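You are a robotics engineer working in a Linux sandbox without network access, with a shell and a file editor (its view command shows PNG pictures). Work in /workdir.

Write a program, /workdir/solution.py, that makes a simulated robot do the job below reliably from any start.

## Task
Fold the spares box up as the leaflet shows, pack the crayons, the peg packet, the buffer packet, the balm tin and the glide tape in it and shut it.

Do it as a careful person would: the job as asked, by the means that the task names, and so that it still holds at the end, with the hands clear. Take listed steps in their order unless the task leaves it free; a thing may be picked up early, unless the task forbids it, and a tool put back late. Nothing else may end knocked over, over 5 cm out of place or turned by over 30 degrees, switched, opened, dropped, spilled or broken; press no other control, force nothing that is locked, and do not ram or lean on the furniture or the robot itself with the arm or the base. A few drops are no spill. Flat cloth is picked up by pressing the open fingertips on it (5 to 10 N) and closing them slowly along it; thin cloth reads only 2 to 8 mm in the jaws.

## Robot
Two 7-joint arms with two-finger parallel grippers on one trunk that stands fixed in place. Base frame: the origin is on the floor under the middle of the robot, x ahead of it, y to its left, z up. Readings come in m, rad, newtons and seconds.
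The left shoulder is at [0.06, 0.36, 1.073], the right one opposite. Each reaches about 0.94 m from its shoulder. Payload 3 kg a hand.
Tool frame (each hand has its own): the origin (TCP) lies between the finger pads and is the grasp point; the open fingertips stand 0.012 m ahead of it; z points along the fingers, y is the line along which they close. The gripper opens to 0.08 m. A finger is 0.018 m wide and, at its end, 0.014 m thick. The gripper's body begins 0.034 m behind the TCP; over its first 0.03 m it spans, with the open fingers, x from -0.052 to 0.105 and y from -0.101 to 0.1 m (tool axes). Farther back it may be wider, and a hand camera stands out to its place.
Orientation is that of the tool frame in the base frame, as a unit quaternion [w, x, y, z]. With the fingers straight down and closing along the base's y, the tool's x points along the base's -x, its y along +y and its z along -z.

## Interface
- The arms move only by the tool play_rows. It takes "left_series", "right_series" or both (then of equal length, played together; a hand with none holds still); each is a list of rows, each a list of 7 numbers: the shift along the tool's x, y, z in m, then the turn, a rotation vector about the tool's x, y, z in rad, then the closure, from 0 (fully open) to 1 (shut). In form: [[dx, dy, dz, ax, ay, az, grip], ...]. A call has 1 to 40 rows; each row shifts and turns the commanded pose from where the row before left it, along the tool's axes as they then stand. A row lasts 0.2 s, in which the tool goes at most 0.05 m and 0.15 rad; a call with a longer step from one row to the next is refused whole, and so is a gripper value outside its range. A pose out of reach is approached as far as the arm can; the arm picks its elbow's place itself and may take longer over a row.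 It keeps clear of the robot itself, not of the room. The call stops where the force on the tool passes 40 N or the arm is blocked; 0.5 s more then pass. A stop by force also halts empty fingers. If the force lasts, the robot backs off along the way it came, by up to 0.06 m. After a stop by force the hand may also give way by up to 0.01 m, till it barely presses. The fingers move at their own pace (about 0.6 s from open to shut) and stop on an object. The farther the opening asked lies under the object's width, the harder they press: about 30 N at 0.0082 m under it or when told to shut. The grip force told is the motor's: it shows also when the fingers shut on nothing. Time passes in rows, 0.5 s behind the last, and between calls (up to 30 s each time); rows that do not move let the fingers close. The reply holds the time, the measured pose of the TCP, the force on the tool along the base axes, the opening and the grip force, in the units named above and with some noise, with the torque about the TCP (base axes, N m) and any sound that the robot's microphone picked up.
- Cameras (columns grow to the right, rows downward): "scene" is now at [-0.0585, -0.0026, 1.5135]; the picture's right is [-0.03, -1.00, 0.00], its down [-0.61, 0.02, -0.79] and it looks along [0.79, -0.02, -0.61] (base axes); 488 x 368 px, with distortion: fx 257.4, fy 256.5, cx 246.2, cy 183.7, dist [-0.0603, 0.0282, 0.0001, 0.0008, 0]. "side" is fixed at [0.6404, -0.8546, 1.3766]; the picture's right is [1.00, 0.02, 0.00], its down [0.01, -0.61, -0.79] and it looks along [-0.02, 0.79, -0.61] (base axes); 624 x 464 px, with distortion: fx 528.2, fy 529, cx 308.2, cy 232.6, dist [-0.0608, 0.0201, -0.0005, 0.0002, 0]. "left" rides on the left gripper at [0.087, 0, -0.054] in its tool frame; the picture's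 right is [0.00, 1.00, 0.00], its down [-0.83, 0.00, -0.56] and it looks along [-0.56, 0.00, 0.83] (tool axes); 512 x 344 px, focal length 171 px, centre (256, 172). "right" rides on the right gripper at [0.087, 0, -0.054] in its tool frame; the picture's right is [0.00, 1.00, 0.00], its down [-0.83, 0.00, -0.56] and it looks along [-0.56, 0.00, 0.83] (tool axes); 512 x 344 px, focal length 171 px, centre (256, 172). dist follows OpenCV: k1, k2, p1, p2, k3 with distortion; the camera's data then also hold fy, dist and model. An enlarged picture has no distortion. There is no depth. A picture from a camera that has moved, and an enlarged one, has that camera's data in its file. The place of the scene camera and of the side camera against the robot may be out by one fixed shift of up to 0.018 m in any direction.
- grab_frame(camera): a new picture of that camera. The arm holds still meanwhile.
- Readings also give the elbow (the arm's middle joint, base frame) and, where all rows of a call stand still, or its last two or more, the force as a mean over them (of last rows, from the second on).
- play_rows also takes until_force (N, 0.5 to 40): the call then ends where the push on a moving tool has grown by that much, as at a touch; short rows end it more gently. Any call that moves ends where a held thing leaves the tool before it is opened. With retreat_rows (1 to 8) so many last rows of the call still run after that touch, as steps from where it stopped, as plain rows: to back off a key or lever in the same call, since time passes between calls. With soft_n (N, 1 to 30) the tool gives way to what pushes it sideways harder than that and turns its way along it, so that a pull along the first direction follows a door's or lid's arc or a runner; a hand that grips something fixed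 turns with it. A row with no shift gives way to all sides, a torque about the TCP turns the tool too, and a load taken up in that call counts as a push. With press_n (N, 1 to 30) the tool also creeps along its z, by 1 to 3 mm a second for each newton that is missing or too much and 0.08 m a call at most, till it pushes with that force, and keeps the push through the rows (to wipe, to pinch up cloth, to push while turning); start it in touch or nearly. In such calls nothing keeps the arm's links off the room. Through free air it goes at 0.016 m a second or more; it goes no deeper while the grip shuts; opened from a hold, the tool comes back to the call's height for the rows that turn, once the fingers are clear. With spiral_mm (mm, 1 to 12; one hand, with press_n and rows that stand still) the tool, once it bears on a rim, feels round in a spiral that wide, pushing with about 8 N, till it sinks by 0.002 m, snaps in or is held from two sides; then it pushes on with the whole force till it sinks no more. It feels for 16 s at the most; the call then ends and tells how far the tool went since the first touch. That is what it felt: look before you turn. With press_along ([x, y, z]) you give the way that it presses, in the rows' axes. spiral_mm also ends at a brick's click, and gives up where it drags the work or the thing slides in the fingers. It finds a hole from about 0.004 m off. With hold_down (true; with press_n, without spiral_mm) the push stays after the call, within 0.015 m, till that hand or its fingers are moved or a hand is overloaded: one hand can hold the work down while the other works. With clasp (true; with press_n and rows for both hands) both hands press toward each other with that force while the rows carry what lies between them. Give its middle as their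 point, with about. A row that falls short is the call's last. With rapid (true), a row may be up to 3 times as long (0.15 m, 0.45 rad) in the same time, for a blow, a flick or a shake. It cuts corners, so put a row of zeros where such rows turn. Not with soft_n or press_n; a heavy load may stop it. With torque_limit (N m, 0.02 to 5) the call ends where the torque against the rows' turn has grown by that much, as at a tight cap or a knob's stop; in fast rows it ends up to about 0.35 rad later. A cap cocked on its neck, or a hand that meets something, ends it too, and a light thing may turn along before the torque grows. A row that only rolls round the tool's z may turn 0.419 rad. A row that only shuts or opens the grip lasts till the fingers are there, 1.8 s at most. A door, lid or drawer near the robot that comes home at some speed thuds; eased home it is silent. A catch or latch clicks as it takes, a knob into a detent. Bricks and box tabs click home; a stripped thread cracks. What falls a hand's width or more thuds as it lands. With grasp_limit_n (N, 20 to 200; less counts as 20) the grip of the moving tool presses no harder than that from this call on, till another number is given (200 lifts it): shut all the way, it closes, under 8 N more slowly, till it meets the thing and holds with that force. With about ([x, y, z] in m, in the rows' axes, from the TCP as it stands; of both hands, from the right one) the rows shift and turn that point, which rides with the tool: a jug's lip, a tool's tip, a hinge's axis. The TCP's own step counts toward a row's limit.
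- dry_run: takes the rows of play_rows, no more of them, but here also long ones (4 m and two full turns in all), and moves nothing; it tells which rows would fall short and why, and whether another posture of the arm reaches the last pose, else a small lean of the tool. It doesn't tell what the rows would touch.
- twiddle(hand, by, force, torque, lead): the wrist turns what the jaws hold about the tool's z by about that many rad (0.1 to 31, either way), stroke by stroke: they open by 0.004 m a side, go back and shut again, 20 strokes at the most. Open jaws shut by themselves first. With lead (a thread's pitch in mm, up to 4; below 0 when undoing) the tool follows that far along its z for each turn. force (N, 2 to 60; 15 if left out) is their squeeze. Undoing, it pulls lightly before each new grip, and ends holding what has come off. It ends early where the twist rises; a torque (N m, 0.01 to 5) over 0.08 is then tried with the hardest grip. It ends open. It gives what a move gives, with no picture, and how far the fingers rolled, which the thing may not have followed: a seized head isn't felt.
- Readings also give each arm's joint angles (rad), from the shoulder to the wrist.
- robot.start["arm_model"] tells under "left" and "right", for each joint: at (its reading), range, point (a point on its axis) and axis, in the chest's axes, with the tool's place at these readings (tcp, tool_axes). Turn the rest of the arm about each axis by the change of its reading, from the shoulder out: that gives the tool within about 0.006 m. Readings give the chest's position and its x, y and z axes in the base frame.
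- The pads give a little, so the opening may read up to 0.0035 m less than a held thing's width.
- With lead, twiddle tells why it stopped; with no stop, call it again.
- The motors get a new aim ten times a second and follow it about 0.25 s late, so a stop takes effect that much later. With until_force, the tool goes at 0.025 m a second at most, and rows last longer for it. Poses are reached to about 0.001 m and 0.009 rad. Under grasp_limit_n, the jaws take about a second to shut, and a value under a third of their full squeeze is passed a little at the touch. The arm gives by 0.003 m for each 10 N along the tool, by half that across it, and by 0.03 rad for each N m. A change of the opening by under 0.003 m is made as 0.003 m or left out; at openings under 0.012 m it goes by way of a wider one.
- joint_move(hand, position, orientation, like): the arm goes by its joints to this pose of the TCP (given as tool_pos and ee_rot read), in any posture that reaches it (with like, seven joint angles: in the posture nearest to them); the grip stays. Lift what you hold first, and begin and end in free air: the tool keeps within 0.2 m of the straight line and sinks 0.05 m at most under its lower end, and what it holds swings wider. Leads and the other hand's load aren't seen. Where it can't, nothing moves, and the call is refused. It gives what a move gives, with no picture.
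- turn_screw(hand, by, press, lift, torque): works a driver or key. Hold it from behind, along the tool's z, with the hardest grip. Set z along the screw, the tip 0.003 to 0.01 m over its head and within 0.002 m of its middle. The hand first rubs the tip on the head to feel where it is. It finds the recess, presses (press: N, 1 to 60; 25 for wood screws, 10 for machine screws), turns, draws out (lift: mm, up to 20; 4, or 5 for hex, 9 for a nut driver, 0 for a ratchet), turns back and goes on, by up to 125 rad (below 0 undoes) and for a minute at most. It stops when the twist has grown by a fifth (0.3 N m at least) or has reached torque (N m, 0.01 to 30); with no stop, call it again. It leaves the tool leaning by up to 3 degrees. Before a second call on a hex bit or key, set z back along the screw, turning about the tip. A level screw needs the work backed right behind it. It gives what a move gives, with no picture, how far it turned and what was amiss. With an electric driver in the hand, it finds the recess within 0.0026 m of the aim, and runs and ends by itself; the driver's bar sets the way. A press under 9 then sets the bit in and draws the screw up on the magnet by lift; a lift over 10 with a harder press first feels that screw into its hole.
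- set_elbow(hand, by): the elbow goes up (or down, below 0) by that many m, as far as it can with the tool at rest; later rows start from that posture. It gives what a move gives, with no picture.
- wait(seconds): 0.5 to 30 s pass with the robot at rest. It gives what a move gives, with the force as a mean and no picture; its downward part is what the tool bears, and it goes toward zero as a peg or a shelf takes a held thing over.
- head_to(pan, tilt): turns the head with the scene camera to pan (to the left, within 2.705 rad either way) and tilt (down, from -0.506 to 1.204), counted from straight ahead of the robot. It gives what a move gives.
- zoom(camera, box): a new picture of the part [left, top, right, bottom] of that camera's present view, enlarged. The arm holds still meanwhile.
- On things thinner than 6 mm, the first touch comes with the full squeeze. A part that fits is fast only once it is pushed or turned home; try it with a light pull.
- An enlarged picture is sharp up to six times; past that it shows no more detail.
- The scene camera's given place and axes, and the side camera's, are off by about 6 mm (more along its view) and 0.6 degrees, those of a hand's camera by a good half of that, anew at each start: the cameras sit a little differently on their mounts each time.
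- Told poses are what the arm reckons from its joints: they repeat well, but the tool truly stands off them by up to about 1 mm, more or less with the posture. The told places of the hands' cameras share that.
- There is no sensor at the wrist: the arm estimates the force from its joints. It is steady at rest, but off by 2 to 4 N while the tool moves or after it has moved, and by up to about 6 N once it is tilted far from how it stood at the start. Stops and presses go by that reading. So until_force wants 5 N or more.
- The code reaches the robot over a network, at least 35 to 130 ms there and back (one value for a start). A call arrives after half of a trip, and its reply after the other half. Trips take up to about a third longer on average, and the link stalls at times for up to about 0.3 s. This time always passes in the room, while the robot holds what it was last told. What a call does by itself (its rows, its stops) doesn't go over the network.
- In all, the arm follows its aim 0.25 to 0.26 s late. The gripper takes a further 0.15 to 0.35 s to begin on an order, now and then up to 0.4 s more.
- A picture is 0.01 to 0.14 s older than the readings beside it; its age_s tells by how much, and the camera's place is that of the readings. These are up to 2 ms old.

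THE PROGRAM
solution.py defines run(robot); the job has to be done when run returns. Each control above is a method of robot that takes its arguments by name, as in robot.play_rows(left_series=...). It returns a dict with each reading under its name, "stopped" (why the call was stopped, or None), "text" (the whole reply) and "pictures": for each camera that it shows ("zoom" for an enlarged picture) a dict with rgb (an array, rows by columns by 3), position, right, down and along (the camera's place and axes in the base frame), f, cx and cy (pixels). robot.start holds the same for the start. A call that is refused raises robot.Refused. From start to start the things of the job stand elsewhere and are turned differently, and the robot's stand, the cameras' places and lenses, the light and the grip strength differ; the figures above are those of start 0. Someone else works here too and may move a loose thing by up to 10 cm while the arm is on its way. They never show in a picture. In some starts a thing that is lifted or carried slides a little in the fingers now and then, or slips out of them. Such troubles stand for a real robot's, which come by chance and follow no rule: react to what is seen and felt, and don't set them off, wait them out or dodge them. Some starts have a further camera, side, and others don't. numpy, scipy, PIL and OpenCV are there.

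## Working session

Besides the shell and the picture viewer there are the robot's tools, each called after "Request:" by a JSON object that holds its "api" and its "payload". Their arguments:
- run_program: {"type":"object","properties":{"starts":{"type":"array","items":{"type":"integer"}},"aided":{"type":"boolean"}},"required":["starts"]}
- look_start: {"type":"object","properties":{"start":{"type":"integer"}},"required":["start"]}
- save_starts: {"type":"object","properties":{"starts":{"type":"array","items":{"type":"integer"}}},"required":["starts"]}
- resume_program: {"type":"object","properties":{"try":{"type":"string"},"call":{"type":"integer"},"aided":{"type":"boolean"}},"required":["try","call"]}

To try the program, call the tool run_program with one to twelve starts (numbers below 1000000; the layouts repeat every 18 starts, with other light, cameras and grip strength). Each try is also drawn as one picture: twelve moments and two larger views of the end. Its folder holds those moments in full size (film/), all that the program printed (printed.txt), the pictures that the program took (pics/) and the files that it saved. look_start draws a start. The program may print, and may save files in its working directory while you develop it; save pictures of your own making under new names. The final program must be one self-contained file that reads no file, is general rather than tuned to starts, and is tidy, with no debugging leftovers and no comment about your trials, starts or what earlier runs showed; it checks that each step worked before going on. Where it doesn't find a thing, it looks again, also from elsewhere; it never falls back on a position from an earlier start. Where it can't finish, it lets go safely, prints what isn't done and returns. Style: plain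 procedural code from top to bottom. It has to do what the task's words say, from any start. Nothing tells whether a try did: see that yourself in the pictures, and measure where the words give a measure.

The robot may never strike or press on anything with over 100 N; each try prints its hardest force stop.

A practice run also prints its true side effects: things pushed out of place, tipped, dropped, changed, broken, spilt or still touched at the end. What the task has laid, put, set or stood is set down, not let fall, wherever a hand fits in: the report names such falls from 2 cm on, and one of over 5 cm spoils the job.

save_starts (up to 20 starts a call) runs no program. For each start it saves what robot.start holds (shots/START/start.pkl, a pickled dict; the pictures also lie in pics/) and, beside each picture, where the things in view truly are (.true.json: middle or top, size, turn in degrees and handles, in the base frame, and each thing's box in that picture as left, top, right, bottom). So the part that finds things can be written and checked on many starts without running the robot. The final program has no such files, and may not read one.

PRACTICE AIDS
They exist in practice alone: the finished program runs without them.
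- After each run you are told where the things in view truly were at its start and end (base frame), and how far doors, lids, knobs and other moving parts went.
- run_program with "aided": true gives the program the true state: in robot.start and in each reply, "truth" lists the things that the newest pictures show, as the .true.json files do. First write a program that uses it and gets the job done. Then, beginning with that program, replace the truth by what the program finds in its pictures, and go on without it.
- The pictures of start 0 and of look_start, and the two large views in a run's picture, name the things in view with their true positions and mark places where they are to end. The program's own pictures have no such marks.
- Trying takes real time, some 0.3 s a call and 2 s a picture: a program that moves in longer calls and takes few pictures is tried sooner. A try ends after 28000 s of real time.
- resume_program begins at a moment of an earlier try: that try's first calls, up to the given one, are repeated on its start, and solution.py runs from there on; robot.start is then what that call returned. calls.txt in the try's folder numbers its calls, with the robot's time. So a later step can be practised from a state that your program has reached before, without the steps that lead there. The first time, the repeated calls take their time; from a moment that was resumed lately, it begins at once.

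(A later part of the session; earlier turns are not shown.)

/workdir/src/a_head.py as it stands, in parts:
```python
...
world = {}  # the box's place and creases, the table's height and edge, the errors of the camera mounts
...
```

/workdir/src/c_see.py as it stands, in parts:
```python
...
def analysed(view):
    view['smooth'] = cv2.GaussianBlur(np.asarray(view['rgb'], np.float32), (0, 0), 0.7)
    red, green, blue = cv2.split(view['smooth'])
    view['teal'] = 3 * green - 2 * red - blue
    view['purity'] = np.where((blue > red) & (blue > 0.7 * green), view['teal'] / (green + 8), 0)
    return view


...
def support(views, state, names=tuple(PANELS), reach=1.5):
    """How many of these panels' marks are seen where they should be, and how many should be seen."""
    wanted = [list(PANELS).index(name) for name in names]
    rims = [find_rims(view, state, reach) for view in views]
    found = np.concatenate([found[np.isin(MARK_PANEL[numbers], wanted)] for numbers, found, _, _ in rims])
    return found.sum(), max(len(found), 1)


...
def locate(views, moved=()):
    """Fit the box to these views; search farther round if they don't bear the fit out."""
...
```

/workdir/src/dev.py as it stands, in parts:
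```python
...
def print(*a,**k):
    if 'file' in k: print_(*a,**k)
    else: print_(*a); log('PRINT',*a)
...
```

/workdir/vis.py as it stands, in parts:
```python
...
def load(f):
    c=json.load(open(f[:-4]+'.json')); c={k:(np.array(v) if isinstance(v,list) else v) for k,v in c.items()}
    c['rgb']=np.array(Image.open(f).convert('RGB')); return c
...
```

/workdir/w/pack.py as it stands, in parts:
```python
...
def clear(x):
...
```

View /workdir/runs/002_start2/pics/001_zoom.png

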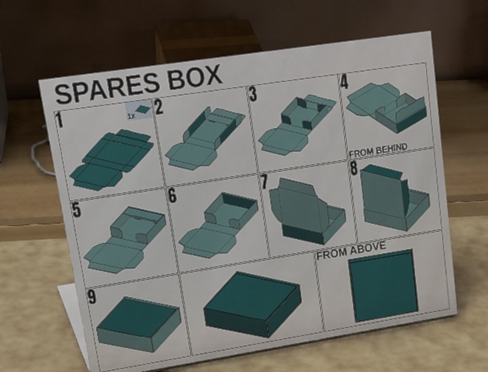

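Request:
{"api": "run_program", "payload": {"starts": [16,13,18,20,21,22], "aided": true}}

```text
start 16: the program ran to its end; ended at 1087 s after 558 calls; force stops 0; side effects: none; picture: runs/093_start16/film.png
truly, at the start (base frame, m): spares box middle [0.674, -0.128, 0.741], turned -4.0 degrees; crayons middle [0.682, 0.293, 0.749], turned 20.0 degrees; spares box inside top [0.674, -0.127, 0.743], turned -4.0 degrees; peg packet middle [0.819, 0.282, 0.75], turned -60.0 degrees; buffer packet middle [0.66, -0.389, 0.749], turned -69.0 degrees; balm tin middle [0.743, -0.393, 0.75], turned -72.0 degrees; glide tape middle [0.827, -0.337, 0.749], turned -84.0 degrees; spares box lid flap middle [0.696, 0.193, 0.741], turned to 0.0 degrees (shut 90.0, open 0.0); spares box left lid wing middle [0.578, 0.101, 0.741], turned to 0.0 degrees (shut 90.0, open 0.0); spares box lid middle [0.689, 0.09, 0.741], turned to 0.0 degrees (shut 90.0, open 0.0); spares box left front ear middle [0.545, -0.233, 0.741], turned to -0.0 degrees (shut 90.0, open 0.0); spares box right lid wing middle [0.801, 0.086, 0.741], turned to 0.0 degrees (shut 90.0, open 0.0); spares box inner wall middle [0.663, -0.298, 0.741], turned to -0.0 degrees (shut 90.0, open 0.0); spares box left back ear middle [0.56, -0.009, 0.741], turned to 0.0 degrees (shut 90.0, open 0.0); spares box wall top middle [0.665, -0.269, 0.741], turned to -0.0 degrees (shut 90.0, open 0.0); spares box back wall middle [0.682, -0.016, 0.741], turned to -0.0 degrees (shut 90.0, open 0.0)
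truly, at the end (base frame, m): spares box middle [0.648, -0.121, 0.741], turned 1.0 degrees; crayons middle [0.609, -0.067, 0.752], turned 1.0 degrees; spares box inside top [0.648, -0.12, 0.743], turned 1.0 degrees; peg packet middle [0.689, -0.068, 0.753], turned 1.0 degrees; buffer packet middle [0.654, -0.147, 0.752], turned -89.0 degrees; balm tin middle [0.596, -0.14, 0.753], turned -72.0 degrees; glide tape middle [0.708, -0.139, 0.752], turned -82.0 degrees; spares box wall top middle [0.649, -0.205, 0.793], turned to 79.3 degrees (shut 90.0, open 0.0); spares box front wall middle [0.649, -0.208, 0.767], turned to 89.6 degrees (shut 90.0, open 0.0); spares box lid flap middle [0.649, -0.197, 0.77], turned to 87.0 degrees (shut 90.0, open 0.0); spares box inner wall middle [0.649, -0.201, 0.769], turned to 99.7 degrees (shut 90.0, open 0.0); spares box right front ear middle [0.716, -0.204, 0.766], turned to 89.6 degrees (shut 90.0, open 0.0); spares box left front ear middle [0.583, -0.206, 0.766], turned to 89.6 degrees (shut 90.0, open 0.0); spares box lid middle [0.647, -0.114, 0.792], turned to 92.8 degrees (shut 90.0, open 0.0); spares box back wall middle [0.646, -0.034, 0.767], turned to 87.6 degrees (shut 90.0, open 0.0); spares box right lid wing middle [0.738, -0.116, 0.772], turned to 93.2 degrees (shut 90.0, open 0.0)
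truly, parts that move: spares box lid flap turns from 90 (shut) to 0 (open) degrees: 0 at the start, 0 to 123.6 on the way, 87 at the end; spares box left lid wing turns from 90 (shut) to 0 (open) degrees: 0 at the start, 0 to 158.6 on the way, 94.4 at the end; spares box lid turns from 90 (shut) to 0 (open) degrees: 0 at the start, -0.1 to 93 on the way, 92.8 at the end; spares box left front ear turns from 90 (shut) to 0 (open) degrees: -0 at the start, -43.4 to 146.4 on the way, 89.6 at the end; spares box right lid wing turns from 90 (shut) to 0 (open) degrees: 0 at the start, 0 to 156.4 on the way, 93.2 at the end; spares box inner wall turns from 90 (shut) to 0 (open) degrees: -0 at the start, -0 to 109.9 on the way, 99.7 at the end; spares box left back ear turns from 90 (shut) to 0 (open) degrees: 0 at the start, -46.9 to 145 on the way, 89.5 at the end; spares box wall top turns from 90 (shut) to 0 (open) degrees: -0 at the start, -0.2 to 98.2 on the way, 79.3 at the end

start 13: the program ran to its end; ended at 1073 s after 576 calls; force stops 0; side effects: none; picture: runs/093_start13/film.png
truly, at the start (base frame, m): spares box middle [0.698, -0.117, 0.741], turned 11.0 degrees; crayons middle [0.646, 0.286, 0.749], turned -10.0 degrees; spares box inside top [0.698, -0.115, 0.743], turned 11.0 degrees; peg packet middle [0.774, 0.34, 0.75], turned -104.0 degrees; buffer packet middle [0.614, -0.402, 0.749], turned -82.0 degrees; balm tin middle [0.726, -0.417, 0.75], turned -42.0 degrees; glide tape middle [0.876, -0.289, 0.749], turned -102.0 degrees; spares box lid flap middle [0.637, 0.199, 0.741], turned to 0.0 degrees (shut 90.0, open 0.0); spares box lid middle [0.657, 0.099, 0.741], turned to 0.0 degrees (shut 90.0, open 0.0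); spares box right lid wing middle [0.766, 0.123, 0.741], turned to 0.0 degrees (shut 90.0, open 0.0); spares box left lid wing middle [0.546, 0.081, 0.741], turned to 0.0 degrees (shut 90.0, open 0.0); spares box left front ear middle [0.6, -0.25, 0.741], turned to -0.0 degrees (shut 90.0, open 0.0); spares box left side middle [0.579, -0.14, 0.741], turned to 0.0 degrees (shut 90.0, open 0.0); spares box back wall middle [0.677, -0.006, 0.741], turned to -0.0 degrees (shut 90.0, open 0.0); spares box right back ear middle [0.797, 0.016, 0.741], turned to 0.0 degrees (shut 90.0, open 0.0); spares box left back ear middle [0.557, -0.03, 0.741], turned to 0.0 degrees (shut 90.0, open 0.0)
truly, at the end (base frame, m): spares box middle [0.579, -0.118, 0.741], turned 1.0 degrees; crayons middle [0.538, -0.064, 0.752], turned 0.0 degrees; spares box inside top [0.579, -0.116, 0.743], turned 1.0 degrees; peg packet middle [0.619, -0.065, 0.753], turned -179.0 degrees; buffer packet middle [0.58, -0.145, 0.752], turned -89.0 degrees; balm tin middle [0.521, -0.135, 0.753], turned -41.0 degrees; glide tape middle [0.634, -0.135, 0.752], turned -102.0 degrees; spares box lid flap middle [0.577, -0.03, 0.948], turned to 71.9 degrees (shut 90.0, open 0.0); spares box lid middle [0.577, -0.004, 0.862], turned to 43.9 degrees (shut 90.0, open 0.0); spares box right lid wing middle [0.668, -0.022, 0.864], turned to 93.1 degrees (shut 90.0, open 0.0); spares box wall top middle [0.581, -0.201, 0.793], turned to 83.9 degrees (shut 90.0, open 0.0); spares box left lid wing middle [0.486, -0.026, 0.864], turned to 92.5 degrees (shut 90.0, open 0.0); spares box right front ear middle [0.647, -0.2, 0.767], turned to 89.6 degrees (shut 90.0, open 0.0); spares box front wall middle [0.581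, -0.205, 0.767], turned to 89.5 degrees (shut 90.0, open 0.0); spares box inner wall middle [0.581, -0.198, 0.768], turned to 95.3 degrees (shut 90.0, open 0.0); spares box left front ear middle [0.513, -0.203, 0.768], turned to 89.6 degrees (shut 90.0, open 0.0)
truly, parts that move: spares box lid flap turns from 90 (shut) to 0 (open) degrees: 0 at the start, 0 to 121.4 on the way, 71.9 at the end; spares box lid turns from 90 (shut) to 0 (open) degrees: 0 at the start, 0 to 78 on the way, 43.9 at the end; spares box right lid wing turns from 90 (shut) to 0 (open) degrees: 0 at the start, 0 to 156.3 on the way, 93.1 at the end; spares box left lid wing turns from 90 (shut) to 0 (open) degrees: 0 at the start, 0 to 156.1 on the way, 92.5 at the end; spares box left front ear turns from 90 (shut) to 0 (open) degrees: -0 at the start, -42.8 to 145.8 on the way, 89.6 at the end; spares box left side turns from 90 (shut) to 0 (open) degrees: 0 at the start, 0 to 150.5 on the way, 88.9 at the end; spares box back wall turns from 90 (shut) to 0 (open) degrees: -0 at the start, -0.2 to 90.5 on the way, 49.9 at the end; spares box right back ear turns from 90 (shut) to 0 (open) degrees: 0 at the start, -33.2 to 145.6 on the way, 87.8 at the end
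Broke off while packing the buffer packet: it is not in the jaws
Not done: the box is not seen as it should be

start 18: the program ran to its end; ended at 1191 s after 606 calls; force stops 4, the hardest at 51 N; side effects: none; picture: runs/093_start18/film.png
truly, at the start (base frame, m): spares box middle [0.691, -0.08, 0.741], turned -2.0 degrees; crayons middle [0.697, 0.306, 0.749], turned -9.0 degrees; spares box inside top [0.691, -0.079, 0.743], turned -2.0 degrees; peg packet middle [0.783, 0.339, 0.75], turned -107.0 degrees; buffer packet middle [0.624, -0.387, 0.749], turned -107.0 degrees; balm tin middle [0.729, -0.398, 0.75], turned -85.0 degrees; glide tape middle [0.924, -0.276, 0.749], turned -65.0 degrees; spares box inner wall middle [0.687, -0.25, 0.741], turned to -0.0 degrees (shut 90.0, open 0.0); spares box left front ear middle [0.566, -0.189, 0.741], turned to -0.0 degrees (shut 90.0, open 0.0); spares box wall top middle [0.687, -0.221, 0.741], turned to -0.0 degrees (shut 90.0, open 0.0); spares box front wall middle [0.688, -0.193, 0.741], turned to -0.0 degrees (shut 90.0, open 0.0); spares box left lid wing middle [0.586, 0.145, 0.741], turned to 0.0 degrees (shut 90.0, open 0.0); spares box left back ear middle [0.572, 0.035, 0.741], turned to 0.0 degrees (shut 90.0, open 0.0); spares box left side middle [0.569, -0.077, 0.741], turned to 0.0 degrees (shut 90.0, open 0.0); spares box lid flap middle [0.7, 0.241, 0.741], turned to 0.0 degrees (shut 90.0, open 0.0); spares box lid middle [0.697, 0.139, 0.741], turned to 0.0 degrees (shut 90.0, open 0.0)
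truly, at the end (base frame, m): spares box middle [0.578, -0.123, 0.741], turned 3.0 degrees; crayons middle [0.536, -0.07, 0.752], turned 3.0 degrees; spares box inside top [0.578, -0.121, 0.743], turned 3.0 degrees; peg packet middle [0.615, -0.068, 0.753], turned -177.0 degrees; buffer packet middle [0.579, -0.148, 0.752], turned -87.0 degrees; balm tin middle [0.522, -0.144, 0.753], turned -81.0 degrees; glide tape middle [0.635, -0.139, 0.752], turned -61.0 degrees; spares box lid flap middle [0.573, -0.028, 0.95], turned to 70.5 degrees (shut 90.0, open 0.0); spares box lid middle [0.572, -0.005, 0.862], turned to 42.4 degrees (shut 90.0, open 0.0); spares box right lid wing middle [0.664, -0.021, 0.864], turned to 93.9 degrees (shut 90.0, open 0.0); spares box wall top middle [0.583, -0.206, 0.793], turned to 80.2 degrees (shut 90.0, open 0.0); spares box right front ear middle [0.65, -0.203, 0.767], turned to 89.6 degrees (shut 90.0, open 0.0); spares box front wall middle [0.583, -0.21, 0.767], turned to 89.5 degrees (shut 90.0, open 0.0); spares box inner wall middle [0.582, -0.202, 0.769], turned to 98.9 degrees (shut 90.0, open 0.0); spares box left lid wing middle [0.482, -0.03, 0.864], turned to 91.4 degrees (shut 90.0, open 0.0); spares box left front ear middle [0.516, -0.21, 0.767], turned to 89.6 degrees (shut 90.0, open 0.0)
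truly, parts that move: spares box inner wall turns from 90 (shut) to 0 (open) degrees: -0 at the start, -0 to 109.8 on the way, 98.9 at the end; spares box left front ear turns from 90 (shut) to 0 (open) degrees: -0 at the start, -41.6 to 146.6 on the way, 89.6 at the end; spares box wall top turns from 90 (shut) to 0 (open) degrees: -0 at the start, -0.2 to 98.3 on the way, 80.2 at the end; spares box front wall turns from 90 (shut) to 0 (open) degrees: -0 at the start, -0.1 to 90.5 on the way, 89.5 at the end; spares box left lid wing turns from 90 (shut) to 0 (open) degrees: 0 at the start, 0 to 155.8 on the way, 91.4 at the end; spares box left back ear turns from 90 (shut) to 0 (open) degrees: 0 at the start, -43.3 to 144.7 on the way, 88.5 at the end; spares box left side turns from 90 (shut) to 0 (open) degrees: 0 at the start, 0 to 150.4 on the way, 90.2 at the end; spares box lid flap turns from 90 (shut) to 0 (open) degrees: 0 at the start, 0 to 122.3 on the way, 70.5 at the end
Broke off while shutting the lid: stopped in row 7 (left hand): the force on the tool passed its limit at 41 N (the readings are from after the stop); the commanded pose is now the measured one
Broke off while shutting the lid: stopped in row 18 (right hand): the force on the tool passed its limit at 40 N (the readings are from after the stop); the commanded pose is now the measured one
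Broke off while shutting the lid: stopped in row 21 (left hand): the force on the tool passed its limit at 48 N (the readings are from after the stop); the commanded pose is now the measured one
Broke off while shutting the lid: stopped in row 20 (left hand): the force on the tool passed its limit at 51 N (the readings are from after the stop); the commanded pose is now the measured one
Not done: shutting the lid did not work

start 20: the program ran to its end; ended at 1077 s after 562 calls; force stops 0; side effects: none; picture: runs/093_start20/film.png
truly, at the start (base frame, m): spares box middle [0.697, -0.125, 0.741], turned 2.0 degrees; crayons middle [0.639, 0.299, 0.749], turned 6.0 degrees; spares box inside top [0.697, -0.123, 0.743], turned 2.0 degrees; peg packet middle [0.811, 0.279, 0.75], turned -116.0 degrees; buffer packet middle [0.607, -0.393, 0.749], turned -69.0 degrees; balm tin middle [0.718, -0.372, 0.75], turned -72.0 degrees; glide tape middle [0.816, -0.428, 0.749], turned -102.0 degrees; spares box left lid wing middle [0.579, 0.094, 0.741], turned to 0.0 degrees (shut 90.0, open 0.0); spares box lid flap middle [0.688, 0.197, 0.741], turned to 0.0 degrees (shut 90.0, open 0.0); spares box lid middle [0.691, 0.094, 0.741], turned to 0.0 degrees (shut 90.0, open 0.0); spares box left back ear middle [0.572, -0.017, 0.741], turned to 0.0 degrees (shut 90.0, open 0.0); spares box left front ear middle [0.578, -0.241, 0.741], turned to -0.0 degrees (shut 90.0, open 0.0); spares box back wall middle [0.694, -0.013, 0.741], turned to -0.0 degrees (shut 90.0, open 0.0); spares box right lid wing middle [0.802, 0.101, 0.741], turned to 0.0 degrees (shut 90.0, open 0.0); spares box inner wall middle [0.702, -0.294, 0.741], turned to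 -0.0 degrees (shut 90.0, open 0.0); spares box wall top middle [0.701, -0.266, 0.741], turned to -0.0 degrees (shut 90.0, open 0.0)
truly, at the end (base frame, m): spares box middle [0.648, -0.118, 0.741], turned 1.0 degrees; crayons middle [0.607, -0.061, 0.752], turned 1.0 degrees; spares box inside top [0.648, -0.116, 0.743], turned 1.0 degrees; peg packet middle [0.686, -0.06, 0.753], turned -178.0 degrees; buffer packet middle [0.649, -0.139, 0.752], turned -89.0 degrees; balm tin middle [0.592, -0.133, 0.753], turned -71.0 degrees; glide tape middle [0.704, -0.132, 0.752], turned -101.0 degrees; spares box wall top middle [0.65, -0.201, 0.793], turned to 80.2 degrees (shut 90.0, open 0.0); spares box lid flap middle [0.65, -0.193, 0.776], turned to 88.4 degrees (shut 90.0, open 0.0); spares box front wall middle [0.65, -0.205, 0.767], turned to 89.5 degrees (shut 90.0, open 0.0); spares box inner wall middle [0.65, -0.197, 0.769], turned to 98.9 degrees (shut 90.0, open 0.0); spares box right front ear middle [0.717, -0.199, 0.767], turned to 89.6 degrees (shut 90.0, open 0.0); spares box left front ear middle [0.583, -0.203, 0.767], turned to 89.6 degrees (shut 90.0, open 0.0); spares box lid middle [0.648, -0.11, 0.795], turned to 91.1 degrees (shut 90.0, open 0.0); spares box back wall middle [0.646, -0.03, 0.767], turned to 87.4 degrees (shut 90.0, open 0.0); spares box right lid wing middle [0.739, -0.112, 0.775], turned to 92.9 degrees (shut 90.0, open 0.0)
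truly, parts that move: spares box left lid wing turns from 90 (shut) to 0 (open) degrees: 0 at the start, 0 to 157.9 on the way, 93.9 at the end; spares box lid flap turns from 90 (shut) to 0 (open) degrees: 0 at the start, 0 to 122.4 on the way, 88.4 at the end; spares box lid turns from 90 (shut) to 0 (open) degrees: 0 at the start, 0 to 91.8 on the way, 91.1 at the end; spares box left back ear turns from 90 (shut) to 0 (open) degrees: 0 at the start, -36.9 to 144.4 on the way, 89.5 at the end; spares box left front ear turns from 90 (shut) to 0 (open) degrees: -0 at the start, -36.9 to 146.4 on the way, 89.6 at the end; spares box back wall turns from 90 (shut) to 0 (open) degrees: -0 at the start, -0.6 to 90.5 on the way, 87.4 at the end; spares box right lid wing turns from 90 (shut) to 0 (open) degrees: 0 at the start, 0 to 157.3 on the way, 92.9 at the end; spares box inner wall turns from 90 (shut) to 0 (open) degrees: -0 at the start, -0 to 109.8 on the way, 98.9 at the end

start 21: the program ran to its end; ended at 1090 s after 574 calls; force stops 0; side effects: none; picture: runs/093_start21/film.png
truly, at the start (base frame, m): spares box middle [0.704, -0.096, 0.741], turned 10.0 degrees; crayons middle [0.773, 0.361, 0.749], turned -9.0 degrees; spares box inside top [0.703, -0.094, 0.743], turned 10.0 degrees; peg packet middle [0.825, 0.271, 0.75], turned -44.0 degrees; buffer packet middle [0.599, -0.388, 0.749], turned -117.0 degrees; balm tin middle [0.735, -0.393, 0.75], turned -52.0 degrees; glide tape middle [0.938, -0.289, 0.749], turned -115.0 degrees; spares box left lid wing middle [0.555, 0.104, 0.741], turned to 0.0 degrees (shut 90.0, open 0.0); spares box left back ear middle [0.564, -0.007, 0.741], turned to 0.0 degrees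 (shut 90.0, open 0.0); spares box lid middle [0.666, 0.12, 0.741], turned to 0.0 degrees (shut 90.0, open 0.0); spares box lid flap middle [0.648, 0.221, 0.741], turned to 0.0 degrees (shut 90.0, open 0.0); spares box back wall middle [0.684, 0.015, 0.741], turned to -0.0 degrees (shut 90.0, open 0.0); spares box left front ear middle [0.603, -0.228, 0.741], turned to -0.0 degrees (shut 90.0, open 0.0); spares box left side middle [0.583, -0.117, 0.741], turned to 0.0 degrees (shut 90.0, open 0.0); spares box right lid wing middle [0.776, 0.142, 0.741], turned to 0.0 degrees (shut 90.0, open 0.0); spares box right back ear middle [0.805, 0.035, 0.741], turned to 0.0 degrees (shut 90.0, open 0.0)
truly, at the end (base frame, m): spares box middle [0.645, -0.117, 0.741], turned 3.0 degrees; crayons middle [0.605, -0.064, 0.752], turned 3.0 degrees; spares box inside top [0.645, -0.115, 0.743], turned 3.0 degrees; peg packet middle [0.682, -0.062, 0.753], turned 3.0 degrees; buffer packet middle [0.646, -0.141, 0.752], turned -88.0 degrees; balm tin middle [0.59, -0.137, 0.753], turned -51.0 degrees; glide tape middle [0.7, -0.132, 0.752], turned -107.0 degrees; spares box wall top middle [0.649, -0.201, 0.793], turned to 80.0 degrees (shut 90.0, open 0.0); spares box lid flap middle [0.649, -0.192, 0.774], turned to 88.0 degrees (shut 90.0, open 0.0); spares box front wall middle [0.65, -0.204, 0.767], turned to 89.5 degrees (shut 90.0, open 0.0); spares box inner wall middle [0.649, -0.197, 0.769], turned to 99.1 degrees (shut 90.0, open 0.0); spares box right front ear middle [0.716, -0.197, 0.767], turned to 89.6 degrees (shut 90.0, open 0.0); spares box left front ear middle [0.583, -0.204, 0.767], turned to 89.6 degrees (shut 90.0, open 0.0); spares box lid middle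 [0.645, -0.11, 0.794], turned to 91.6 degrees (shut 90.0, open 0.0); spares box back wall middle [0.641, -0.03, 0.767], turned to 87.5 degrees (shut 90.0, open 0.0); spares box right back ear middle [0.709, -0.03, 0.767], turned to 89.5 degrees (shut 90.0, open 0.0)
truly, parts that move: spares box left lid wing turns from 90 (shut) to 0 (open) degrees: 0 at the start, 0 to 154.5 on the way, 92 at the end; spares box left back ear turns from 90 (shut) to 0 (open) degrees: 0 at the start, -42.6 to 144.4 on the way, 89.5 at the end; spares box lid turns from 90 (shut) to 0 (open) degrees: 0 at the start, -0.1 to 91.8 on the way, 91.6 at the end; spares box lid flap turns from 90 (shut) to 0 (open) degrees: 0 at the start, 0 to 123.6 on the way, 88 at the end; spares box back wall turns from 90 (shut) to 0 (open) degrees: -0 at the start, -1.1 to 90.5 on the way, 87.5 at the end; spares box left front ear turns from 90 (shut) to 0 (open) degrees: -0 at the start, -41.6 to 147 on the way, 89.6 at the end; spares box left side turns from 90 (shut) to 0 (open) degrees: 0 at the start, 0 to 150.2 on the way, 90.8 at the end; spares box right lid wing turns from 90 (shut) to 0 (open) degrees: 0 at the start, 0 to 156 on the way, 93 at the end

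start 22: the program ran to its end; ended at 1137 s after 576 calls; force stops 0; side effects: none; picture: runs/093_start22/film.png
truly, at the start (base frame, m): spares box middle [0.715, -0.099, 0.741], turned 2.0 degrees; crayons middle [0.679, 0.3, 0.749], turned 12.0 degrees; spares box inside top [0.715, -0.097, 0.743], turned 2.0 degrees; peg packet middle [0.84, 0.289, 0.75], turned -74.0 degrees; buffer packet middle [0.594, -0.396, 0.749], turned -84.0 degrees; balm tin middle [0.715, -0.377, 0.75], turned -99.0 degrees; glide tape middle [0.896, -0.306, 0.749], turned -77.0 degrees; spares box left lid wing middle [0.595, 0.12, 0.741], turned to 0.0 degrees (shut 90.0, open 0.0); spares box lid flap middle [0.703, 0.223, 0.741], turned to 0.0 degrees (shut 90.0, open 0.0); spares box left front ear middle [0.597, -0.215, 0.741], turned to -0.0 degrees (shut 90.0, open 0.0); spares box lid middle [0.707, 0.121, 0.741], turned to 0.0 degrees (shut 90.0, open 0.0); spares box inner wall middle [0.721, -0.268, 0.741], turned to -0.0 degrees (shut 90.0, open 0.0); spares box wall top middle [0.72, -0.24, 0.741], turned to -0.0 degrees (shut 90.0, open 0.0); spares box left back ear middle [0.589, 0.009, 0.741], turned to 0.0 degrees (shut 90.0, open 0.0); spares box front wall middle [0.719, -0.211, 0.741], turned to -0.0 degrees (shut 90.0, open 0.0); spares box back wall middle [0.711, 0.014, 0.741], turned to -0.0 degrees (shut 90.0, open 0.0)
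truly, at the end (base frame, m): spares box middle [0.648, -0.119, 0.741], turned 2.0 degrees; crayons middle [0.608, -0.066, 0.752], turned 2.0 degrees; spares box inside top [0.648, -0.117, 0.743], turned 2.0 degrees; peg packet middle [0.684, -0.065, 0.753], turned 2.0 degrees; buffer packet middle [0.649, -0.143, 0.752], turned -88.0 degrees; balm tin middle [0.592, -0.137, 0.753], turned -97.0 degrees; glide tape middle [0.702, -0.134, 0.752], turned -74.0 degrees; spares box wall top middle [0.651, -0.202, 0.793], turned to 80.4 degrees (shut 90.0, open 0.0); spares box lid flap middle [0.651, -0.194, 0.771], turned to 87.2 degrees (shut 90.0, open 0.0); spares box front wall middle [0.651, -0.206, 0.767], turned to 89.5 degrees (shut 90.0, open 0.0); spares box inner wall middle [0.651, -0.198, 0.769], turned to 98.7 degrees (shut 90.0, open 0.0); spares box right front ear middle [0.718, -0.2, 0.767], turned to 89.6 degrees (shut 90.0, open 0.0); spares box left front ear middle [0.584, -0.205, 0.767], turned to 89.6 degrees (shut 90.0, open 0.0); spares box lid middle [0.648, -0.112, 0.792], turned to 92.5 degrees (shut 90.0, open 0.0); spares box back wall middle [0.644, -0.031, 0.767], turned to 87.5 degrees (shut 90.0, open 0.0); spares box right back ear middle [0.713, -0.033, 0.767], turned to 89.5 degrees (shut 90.0, open 0.0)
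truly, parts that move: spares box left lid wing turns from 90 (shut) to 0 (open) degrees: 0 at the start, 0 to 156.4 on the way, 93.3 at the end; spares box lid flap turns from 90 (shut) to 0 (open) degrees: 0 at the start, 0 to 123.4 on the way, 87.2 at the end; spares box left front ear turns from 90 (shut) to 0 (open) degrees: -0 at the start, -36 to 146.3 on the way, 89.6 at the end; spares box lid turns from 90 (shut) to 0 (open) degrees: 0 at the start, -0.1 to 92.9 on the way, 92.5 at the end; spares box inner wall turns from 90 (shut) to 0 (open) degrees: -0 at the start, -0 to 109.6 on the way, 98.7 at the end; spares box wall top turns from 90 (shut) to 0 (open) degrees: -0 at the start, -0.1 to 98.3 on the way, 80.4 at the end; spares box left back ear turns from 90 (shut) to 0 (open) degrees: 0 at the start, -35.9 to 144 on the way, 89.4 at the end; spares box front wall turns from 90 (shut) to 0 (open) degrees: -0 at the start, -0 to 90.5 on the way, 89.5 at the end
Broke off while packing the glide tape: it is not in the jaws
```

```bash
cd /workdir; for s in 13 18 20; do n=$(grep 'STEP shutting' runs/093_start$s/log.txt | grep -oE '#[0-9]+' | head -1 | tr -d '#'); echo "=== $s $n"; ./N 093_start$s $n $((n+32)) 210 | grep -v -E 'THING|hover>|approach>' | sed -E 's/q\[[^]]*\]//g'; done
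```

```text
=== 13 544
SEE #544 True 687/738 1s [574.7 -120 1.8] err[-0.2 -1.5 -0.3] sN=89 sF=91 eNf=90 eFf=90 eNb=86(-4) eFb=86(-3) h1=90(+4) h2=80 h3=99 fl=72 wN=93 wF=93(+3) in=53
STEP shutting the lid #544
CHECK right shut_lid 297 315 [0.1 3.6 -0.2]
.#548 shut_box>shut_lid R z66.5 w60.0  F [-1 1 2] [1 0 2] 
.#549 shut_box>shut_lid R z44.0 w60.0  F [-1 1 2] [0 1 3] 
CHECK left shut_lid 374 405 [0.4 1.1 0.1]
.#553 shut_box>shut_lid L z-22.5 w0.0  F [1 0 2] [1 0 1] 
.#554 shut_box>shut_lid L z-22.9 w0.0  F [-0 4 -0] [2 -2 2] 
.#555 shut_box>shut_lid L z110.5 w0.0  F [1 2 0] [1 -3 6] h520
.#556 shut_box>shut_lid L z124.7 w0.0  F [1 2 3] [2 -0 4] h541
.#557 shut_box>shut_lid L z91.0 w0.0  F [0 0 2] [1 -1 3] h561 h490
.#558 shut_box>shut_lid R z67.0 w60.0  F [0 1 2] [1 -0 0] 
.#559 shut_box>shut_lid L z75.4 w0.0  F [-0 2 4] [1 -0 0] h574
.#560 shut_box>shut_lid R z65.6 w60.0  F [-1 3 2] [1 -2 1] h578 fl90 h486
.#561 shut_box>shut_lid L z73.7 w0.0  R z62.3 w60.0  F [-3 5 12] [1 -2 1] 
.#562 shut_box>shut_lid R z140.9 w60.0  F [-0 5 11] [1 -1 2] eNb89 eFb90
.#563 shut_box>shut_lid L z73.6 w0.0  F [-9 8 37] [1 -1 2] h574 h490 fl95 h281
.#564 shut_lid>wait F [-9 9 37] [1 -1 1] h284
.#565 shut_box>shut_lid L z73.9 w0.0  F [-1 5 9] [1 -1 2] 
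.#566 shut_lid>rise L z147.7 w0.0  F [1 1 1] [2 -1 1] fl72 h557 h395 h476
SEE #572 False 179/818 14s [574.7 -120 1.8] err[-3.9 -2.9 0.3] sN=89 sF=91 eNf=90 eFf=90 eNb=88(-6) eFb=89(-5) h1=90(+4) h2=84(-3) h3=95(+4) h4=76(+12) h5=44(+47) fl=72(+17) wN=92 wF=93(+3) in=53
SEE #576 False 119/821 13s [574.7 -120 1.8] err[-4.4 -2.1 0.7] sN=89 sF=91 eNf=90 eFf=90 eNb=88(-6) eFb=88(-4) h1=90(+4) h2=84(-3) h3=95(+4) h4=50(+38) h5=44(+47) fl=72(+17) wN=92 wF=93(+3) in=53
PRINT Not done: the box is not seen as it should be
END {'crayons': (array([538., -64., 752]), 0), 'peg packet': (array([619., -65., 753]), 0), 'buffer packet': (array([580., -145., 752]), 0), 'balm tin': (array([521., -135., 753]), 0), 'glide tape': (array([634
=== 18 521
SEE #521 True 630/686 0s [571 -122.2 2.1] err[-0.2 -1.3 0.1] sN=90 sF=90 eNf=90 eFf=90 eNb=86 eFb=86 h1=90(+4) h2=79 h3=100 fl=70 wN=93 wF=95 in=51
STEP shutting the lid #521
CHECK right shut_lid 303 326 [0.1 0.2 -0 ]
.#525 shut_box>shut_lid R z66.1 w60.2  F [-2 0 -3] [-0 -1 2] 
.#526 shut_box>shut_lid R z45.0 w60.2  F [-2 0 -3] [-2 -1 6] 
CHECK left shut_lid 405 417 [-0.1 0.5 -0.4]
.#530 shut_box>shut_lid L z-22.9 w0.0  F [-3 1 -4] [-2 -1 -1] 
.#531 shut_box>shut_lid L z-22.5 w0.0  F [-2 6 -3] [-2 -3 -1] 
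.#532 shut_box>shut_lid L z111.4 w0.0  F [-1 4 -4] [-2 -1 -0] h514
.#533 shut_box>shut_lid L z117.4 w0.0  F [0 3 1] [-2 -1 -1] h546
.#534 shut_box>shut_lid L z90.9 w0.0  F [-2 2 0] [-2 -1 -1] h561 h490
.#535 shut_box>shut_lid R z66.7 w60.2  F [-2 2 -0] [-0 -1 -2] 
.#536 shut_box>shut_lid L z75.2 w0.0  F [-2 1 2] [-0 -1 -2] h574
.#537 shut_box>shut_lid R z65.3 w60.2  F [-2 3 2] [2 -6 1] h577 fl90 h487
.#538 shut_box>shut_lid L z74.8 w0.0  R z61.5 w60.2  F [-4 5 12] [1 -3 2] fl92 h489
.#539 shut_box>shut_lid R z141.4 w60.2  F [-3 4 11] [1 0 -1] h575 eNb90 eFb90
!#540 shut_box>shut_lid L z73.3 w0.0  F [-1 1 1] [0 -1 -1] fl72 stopped in row 7 (left hand): F at 41 N (the readings are from after the stop)
PRINT Broke off while shutting the lid: stopped in row 7 (left hand): F at 41 N (the readings are from after the stop)
.#541 back_off>grip L z74.2 w13.9  F [-1 2 0] [1 -1 -1] 
.#542 shut_box>back_off L z125.8 w13.9  F [-2 2 -4] [1 -1 -1] h557 h477
.#543 shut_box>back_off L z179.0 w13.9  F [-3 0 -2] [1 -1 -0] h550
SEE #549 True 461/491 6s [573.6 -119 3.7] err[0.8 -1.2 -0.5] sN=90 sF=90 eNf=90 eFf=90 eNb=88 eFb=88 h1=90(+4) h2=80 h3=99 h4=62(-12) h5=42 fl=71 wN=93 wF=95 in=53
CHECK right shut_lid 313 373 [-0.1 -0.6 -0.1]
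.#553 shut_box>shut_lid R z66.5 w59.8  F [-1 1 -2] [-1 -2 0] 
=== 20 523
SEE #523 True 650/710 1s [571.3 -121.6 2.1] err[0.6 1.5 -0.2] sN=89 sF=90 eNf=90 eFf=90 eNb=86(+3) eFb=87(+3) h1=90(+4) h2=80 h3=99 fl=72(+3) wN=94 wF=93 in=49
STEP shutting the lid #523
CHECK right shut_lid 296 326 [-0 -0.7 0.1]
.#527 shut_box>shut_lid R z66.9 w60.0  F [-0 0 -0] [2 -0 2] 
.#528 shut_box>shut_lid R z46.9 w60.0  F [0 0 -0] [1 -1 8] 
CHECK left shut_lid 298 385 [0.5 -3.5 -0.1]
.#532 shut_box>shut_lid L z-22.7 w0.0  F [-0 1 -1] [-1 -2 10] 
.#533 shut_box>shut_lid L z-22.3 w0.0  F [-2 2 -2] [0 -2 10] 
.#534 shut_box>shut_lid L z111.7 w0.0  F [-0 1 -2] [1 -1 10] h518
.#535 shut_box>shut_lid L z118.2 w0.0  F [-0 2 -0] [4 0 6] h544
.#536 shut_box>shut_lid L z91.8 w0.0  F [-1 -1 1] [4 -1 6] h559 h490
.#537 shut_box>shut_lid R z66.8 w60.0  F [-0 0 -0] [3 -0 1] 
.#538 shut_box>shut_lid L z76.4 w0.0  F [-2 -1 2] [3 -0 1] h572
.#539 shut_box>shut_lid R z65.4 w60.0  F [-2 1 -0] [2 -3 2] fl100
.#540 shut_box>shut_lid L z70.8 w0.0  R z61.9 w60.0  F [-1 2 2] [3 -2 2] fl94 h579 h488
.#541 shut_box>shut_lid R z141.7 w60.0  F [-0 1 1] [2 -1 2] eNb89 eFb90
.#542 shut_box>shut_lid L z56.5 w0.0  F [-0 0 2] [2 -2 1] h592 fl88
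.#543 shut_lid>wait F [-0 0 1] [2 -1 1] 
.#544 shut_box>shut_lid L z70.6 w0.0  F [0 -1 -2] [2 -1 1] 
.#545 shut_lid>rise L z149.0 w0.0  F [0 0 -1] [3 -2 0] 
SEE #551 True 658/711 6s [577.1 -122.2 1.2] err[2.7 -1.8 0.3] sN=89 sF=90 eNf=90 eFf=90 eNb=90 eFb=90 h1=90(+4) h2=80 h3=99 h4=88 h5=92 fl=88 wN=94 wF=93 in=55
STEP pushing the box back #551
.#552 park>hover L z248.0 w80.0  F [0 0 -0] [1 -1 2] 
CHECK right push_back 430 454 [0.4 1.1 -0.3]
.#555 shut_box>push_back R z21.6 w80.0  F [-0 -0 -1] [1 -0 1] 
```

```bash
cd /workdir && ./N 093_start18 549 606 190 | grep -v -E 'THING|hover>|approach>|back_off' | sed -E 's/q\[[^]]*\]//g; s/sN=.*eFf=[^ ]*//'; for r in runs/09[023]_*; do echo $r $(grep -B1 -h 'STEP shutting' $r/log.txt | head -0) $(grep -E '^SEE' $r/log.txt | grep -v h4= | tail -1 | grep -oE 'err\[[^]]*\]') $(grep -E 'shut_box>shut_lid' $r/log.txt | head -13 | sed -n '9,11p' | sed -E 's/q\[[^]]*\]//g; s/  */ /g; s/\. / /g; s/\.\]/]/g; s/w[0-9.]+ //g' | cut -d' ' -f3- | cut -c1-70| tr '\n' '|'); done
```

```text
SEE #549 True 461/491 6s [573.6 -119 3.7] err[0.8 -1.2 -0.5]  eNb=88 eFb=88 h1=90(+4) h2=80 h3=99 h4=62(-12) h5=42 fl=71 wN=93 wF=95 in=53
CHECK right shut_lid 313 373 [-0.1 -0.6 -0.1]
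.#553 shut_box>shut_lid R z66.5 w59.8  F [-1 1 -2] [-1 -2 0] 
.#554 shut_box>shut_lid R z45.3 w59.8  F [-0 1 -2] [-1 -4 7] 
.#557 shut_lid>hover L z267.8 w0.0  F [-3 2 -2] [1 -6 6] 
.#558 shut_box>shut_lid L z159.1 w0.0  F [-3 2 -1] [1 -5 7] 
!#559 shut_box>shut_lid L z151.1 w0.0  F [-2 3 -1] [1 -4 2] h557 stopped in row 18 (right hand): F at 40 N (the readings are from after the stop)
PRINT Broke off while shutting the lid: stopped in row 18 (right hand): F at 40 N (the readings are from after the stop)
SEE #568 True 462/497 5s [574.4 -120.1 3.5] err[0.8 -1.9 -0.7]  eNb=88 eFb=88 h1=90(+4) h2=80 h3=99 h4=68(-18) h5=42 fl=71 wN=93 wF=95 in=54
CHECK right shut_lid 325 372 [0.3 -0.4 0 ]
.#572 shut_box>shut_lid R z66.7 w59.8  F [0 0 -3] [1 -2 -1] 
.#573 shut_box>shut_lid R z45.7 w59.8  F [-0 0 -3] [0 -3 5] 
.#576 shut_lid>hover L z268.4 w0.0  F [-2 2 -1] [0 -3 5] 
.#577 shut_box>shut_lid L z158.4 w0.0  F [-1 1 -2] [1 -3 5] 
!#578 shut_box>shut_lid L z148.5 w0.0  F [-1 4 -1] [0 -4 2] h557 stopped in row 21 (left hand): F at 48 N (the readings are from after the stop)
PRINT Broke off while shutting the lid: stopped in row 21 (left hand): F at 48 N (the readings are from after the stop)
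SEE #587 True 467/501 5s [576 -121.8 3.1] err[0.8 -1.6 -0.7]  eNb=88 eFb=88 h1=90(+4) h2=80 h3=99 h4=70(-20) h5=42 fl=70 wN=92 wF=94 in=56
CHECK right shut_lid 319 371 [0.1 -0.4 -0 ]
.#591 shut_box>shut_lid R z67.2 w59.8  F [-2 -0 -3] [0 -1 1] 
.#592 shut_box>shut_lid R z46.5 w59.8  F [-2 -0 -2] [0 -1 8] 
.#595 shut_lid>hover L z267.8 w0.0  F [-1 2 -3] [1 -2 7] 
.#596 shut_box>shut_lid L z159.3 w0.0  F [-3 0 -1] [1 -1 7] 
!#597 shut_box>shut_lid L z150.4 w0.0  F [-1 3 -1] [1 -2 0] h556 stopped in row 20 (left hand): F at 51 N (the readings are from after the stop)
PRINT Broke off while shutting the lid: stopped in row 20 (left hand): F at 51 N (the readings are from after the stop)
SEE #606 True 467/502 6s [578.2 -123.5 3 ] err[1.1 -1.6 -0.6]  eNb=88 eFb=88 h1=90(+4) h2=80 h3=99 h4=70(-20) h5=42 fl=70 wN=91 wF=94 in=58
PRINT Not done: shutting the lid did not work
END {'crayons': (array([536., -70., 752]), 0), 'peg packet': (array([615., -68., 753]), 0), 'buffer packet': (array([579., -148., 752]), 0), 'balm tin': (array([522., -144., 753]), 0), 'glid
runs/090_start1 err[ 1.3 1.1 -0.1] L z75.8 F [3 1 4] [ 1 -0 -0] h573|R z65.9 F [4 3 3] [ 0 -3 0] fl103|L z69.3 R z61.8 F [2 2 2] [ 1 -2 0] fl98 h580|
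runs/090_start5 err[-0.8 -1.4 0.2]
runs/090_start6 err[-0.6 1.3 -0.3] L z75.5 F [-3 1 2] [-0 -0 1] h572|R z65.7 F [-3 2 1] [-0 -4 2] fl104|L z69.8 R z62.0 F [-2 2 2] [-1 -2 2] fl101 h577|
runs/090_start7 err[-1.1 1.6 -0.2] L z75.4 F [ 2 -2 4] [-1 1 -1] h572|R z66.2 F [ 1 -0 4] [-0 -1 -2] fl100|L z69.3 R z62.3 F [1 1 4] [-1 -0 -2] fl96 h578|
runs/090_start8 err[-0.6 0.8 -0.2] L z76.5 F [-1 -0 3] [ 3 -1 -2] h572|R z65.4 F [0 2 1] [ 2 -4 -2] fl102|L z69.5 R z62.0 F [1 2 3] [ 2 -1 -1] fl99 h580|
runs/090_start9 err[-0.2 0.2 0. ] L z75.8 F [-2 1 3] [ 2 -2 -1] h573|R z64.9 F [-2 2 2] [ 1 -2 0] fl101|L z69.8 R z61.3 F [-2 1 2] [ 1 -2 1] h579|
runs/092_start11 err[-1.8 0.7 -0.3] L z75.5 F [-1 2 1] [-2 -2 1] h572|R z65.9 F [ 0 3 -0] [-2 -3 2] fl99|L z70.3 R z61.4 F [-0 3 2] [-2 -2 2] fl95 h578|
runs/092_start12 err[-1.1 0.3 -0.3] L z76.0 F [-0 0 4] [-0 -1 1] h572|R z65.3 F [-1 2 2] [ 1 -3 -2] fl97|L z69.4 R z61.9 F [-1 1 3] [ 2 -1 -2] h580 fl94 h488|
runs/092_start13 err[ 2.4 -2.4 0.2]
runs/092_start14 err[-1.3 1.2 -0.4] L z75.6 F [ 2 -2 1] [-1 -1 -2] h572|R z66.1 F [ 2 -0 0] [ 1 -4 -3] fl101 h574 h488|L z69.2 R z62.2 F [ 2 -0 -0] [ 1 -3 -2] fl96 h581|
runs/092_start15 err[ 0.4 -0.1 -0.3] L z75.8 F [-0 -1 4] [ 1 1 -3] h574|R z65.4 F [-1 1 3] [ 1 -2 -2] fl97 h488|L z69.6 R z61.7 F [2 0 5] [ 1 0 -1] h581 fl94|
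runs/092_start16 err[ 1.4 1.6 -0.3] R z47.6 F [ 1 -2 0] [-1 -1 12] |L z122.9 F [-4 1 -2] [ 0 -1 10] |L z123.5 F [-2 3 0] [ 0 -3 3] h540 wF84 stopped in row 38 (left hand):|
runs/093_start13 err[-0.2 -1.5 -0.3] L z75.4 F [-0 2 4] [ 1 -0 0] h574|R z65.6 F [-1 3 2] [ 1 -2 1] h578 fl90 h486|L z73.7 R z62.3 F [-3 5 12] [ 1 -2 1] |
runs/093_start16 err[ 3.9 -0.9 0.2] L z76.6 F [-2 0 2] [-0 1 3] h571 h490|R z65.5 F [-2 2 1] [ 3 -2 3] h574 fl99 h488|L z69.3 R z61.9 F [-2 1 2] [ 4 -3 3] fl94 h580|
runs/093_start18 err[-0.2 -1.3 0.1] L z75.2 F [-2 1 2] [-0 -1 -2] h574|R z65.3 F [-2 3 2] [ 2 -6 1] h577 fl90 h487|L z74.8 R z61.5 F [-4 5 12] [ 1 -3 2] fl92 h489|
runs/093_start20 err[ 0.6 1.5 -0.2] L z76.4 F [-2 -1 2] [ 3 -0 1] h572|R z65.4 F [-2 1 -0] [ 2 -3 2] fl100|L z70.8 R z61.9 F [-1 2 2] [ 3 -2 2] fl94 h579 h488|
runs/093_start21 err[-0. -1.3 -0. ] L z76.2 F [2 0 4] [-0 -2 2] h571|R z65.3 F [2 2 2] [ 0 -5 2] fl100|L z69.9 R z61.6 F [2 2 2] [ 0 -4 3] fl96 h578|
runs/093_start22 err[ 0.4 -1.7 0. ] L z75.3 F [0 0 2] [-1 -1 -2] h573|R z65.5 F [0 2 0] [-0 -4 -2] fl101|L z69.7 R z61.2 F [1 4 1] [-1 -4 -1] fl97 h579|
```

```bash
cd /workdir && cat > w/tl.py <<'E'
import pickle,glob,sys,time,numpy as np,cv2
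np.set_printoptions(precision=1,suppress=True)
exec(open('/workdir/src/a_head.py').read()+open('/workdir/src/c_see.py').read())
for f in sorted(sum([glob.glob('/workdir/runs/'+a+'/view*.pkl') for a in sys.argv[1:]],[])):
    d=pickle.load(open(f,'rb'))
    if 'lid' not in d['moved']: continue
    views=[analysed(v) for v in d['views']]; st=d['true']
    out=[f[14:], 'true %.0f %.0f %.0f'%(st['back wall'],st['lid'],st['flap'])]
    for b in ({'back wall':88,'lid':91,'flap':89},{'back wall':55,'lid':40,'flap':71}):
        world.clear(); world.update(d['before']); world.update(b)
        t0=time.time(); ok=locate(views,tuple(d['moved'])); a,e=support(views,world)
        out.append(f"| {ok} {a/e:.2f} {world['back wall']:.0f} {world['lid']:.0f} {world['flap']:.0f} {time.time()-t0:.0f}s")
    print(*out)
E
python w/tl.py 093_start13 093_start18 093_start20 092_start16
```

```text
092_start16/view56_613.pkl true 73 18 72 | True 0.81 -9 78 89 6s | True 0.86 25 41 71 6s
092_start16/view57_635.pkl true 73 19 72 | False 0.50 88 91 89 14s | True 0.84 42 22 71 6s
092_start16/view58_657.pkl true 73 20 72 | True 0.75 -8 84 88 6s | True 0.85 34 34 71 6s
092_start16/view59_679.pkl true 72 20 72 | True 0.75 -12 89 88 6s | True 0.87 39 28 81 6s
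093_start13/view52_572.pkl true 76 44 72 | False 0.22 88 91 89 13s | True 0.94 53 42 73 6s
093_start13/view53_576.pkl true 50 44 72 | False 0.14 88 91 89 13s | True 0.90 55 41 81 6s
093_start18/view49_549.pkl true 62 42 71 | False 0.33 88 91 89 12s | True 0.94 50 42 70 5s
093_start18/view50_568.pkl true 68 42 71 | False 0.38 88 91 89 13s | True 0.93 50 42 70 5s
093_start18/view51_587.pkl true 70 42 70 | True 0.92 50 42 89 6s | True 0.93 50 42 69 5s
093_start18/view52_606.pkl true 70 42 70 | True 0.92 51 42 89 6s | True 0.93 50 43 70 6s
093_start20/view51_551.pkl true 88 92 88 | True 0.93 87 90 89 6s | True 0.93 87 90 76 6s
```

```bash
cd /workdir && (python w/tl.py '090_start[16789]' '091*' '092_start1[1245]' | grep -v 'true [0-7]' > w/o1.txt &  python w/tl.py '093_start16' '093_start2[12]' '08[5-9]*' > w/o2.txt; wait; cat w/o1.txt w/o2.txt)
```

```text
090_start1/view59_567.pkl true 88 92 87 | True 0.92 89 88 89 6s | True 0.95 86 91 73 6s
090_start6/view62_583.pkl true 90 92 88 | True 0.91 87 95 89 6s | True 0.91 87 95 71 6s
090_start7/view61_634.pkl true 90 92 88 | True 0.92 88 94 89 6s | True 0.94 89 89 77 6s
090_start8/view65_609.pkl true 90 93 88 | True 0.93 89 94 89 6s | True 0.94 89 89 77 6s
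090_start9/view58_602.pkl true 88 92 88 | True 0.92 89 92 89 6s | True 0.93 89 92 74 6s
091_start5/view35_608.pkl true 88 95 85 | True 0.93 89 88 89 6s | True 0.95 88 94 74 6s
092_start11/view54_572.pkl true 89 91 89 | True 0.92 89 92 89 6s | True 0.92 89 92 71 6s
092_start12/view51_554.pkl true 89 92 88 | True 0.94 88 94 89 6s | True 0.95 88 94 74 6s
092_start14/view49_550.pkl true 88 94 86 | True 0.95 86 91 89 6s | True 0.93 89 88 74 6s
092_start15/view48_532.pkl true 88 93 86 | True 0.93 87 90 89 6s | True 0.95 87 90 74 6s
093_start16/view50_547.pkl true 88 93 87 | True 0.92 90 88 89 6s | True 0.94 86 91 75 6s
093_start21/view51_563.pkl true 88 92 88 | True 0.93 89 88 89 6s | True 0.96 86 94 73 6s
093_start22/view53_565.pkl true 89 93 87 | True 0.93 88 93 89 6s | True 0.94 88 94 75 6s
```

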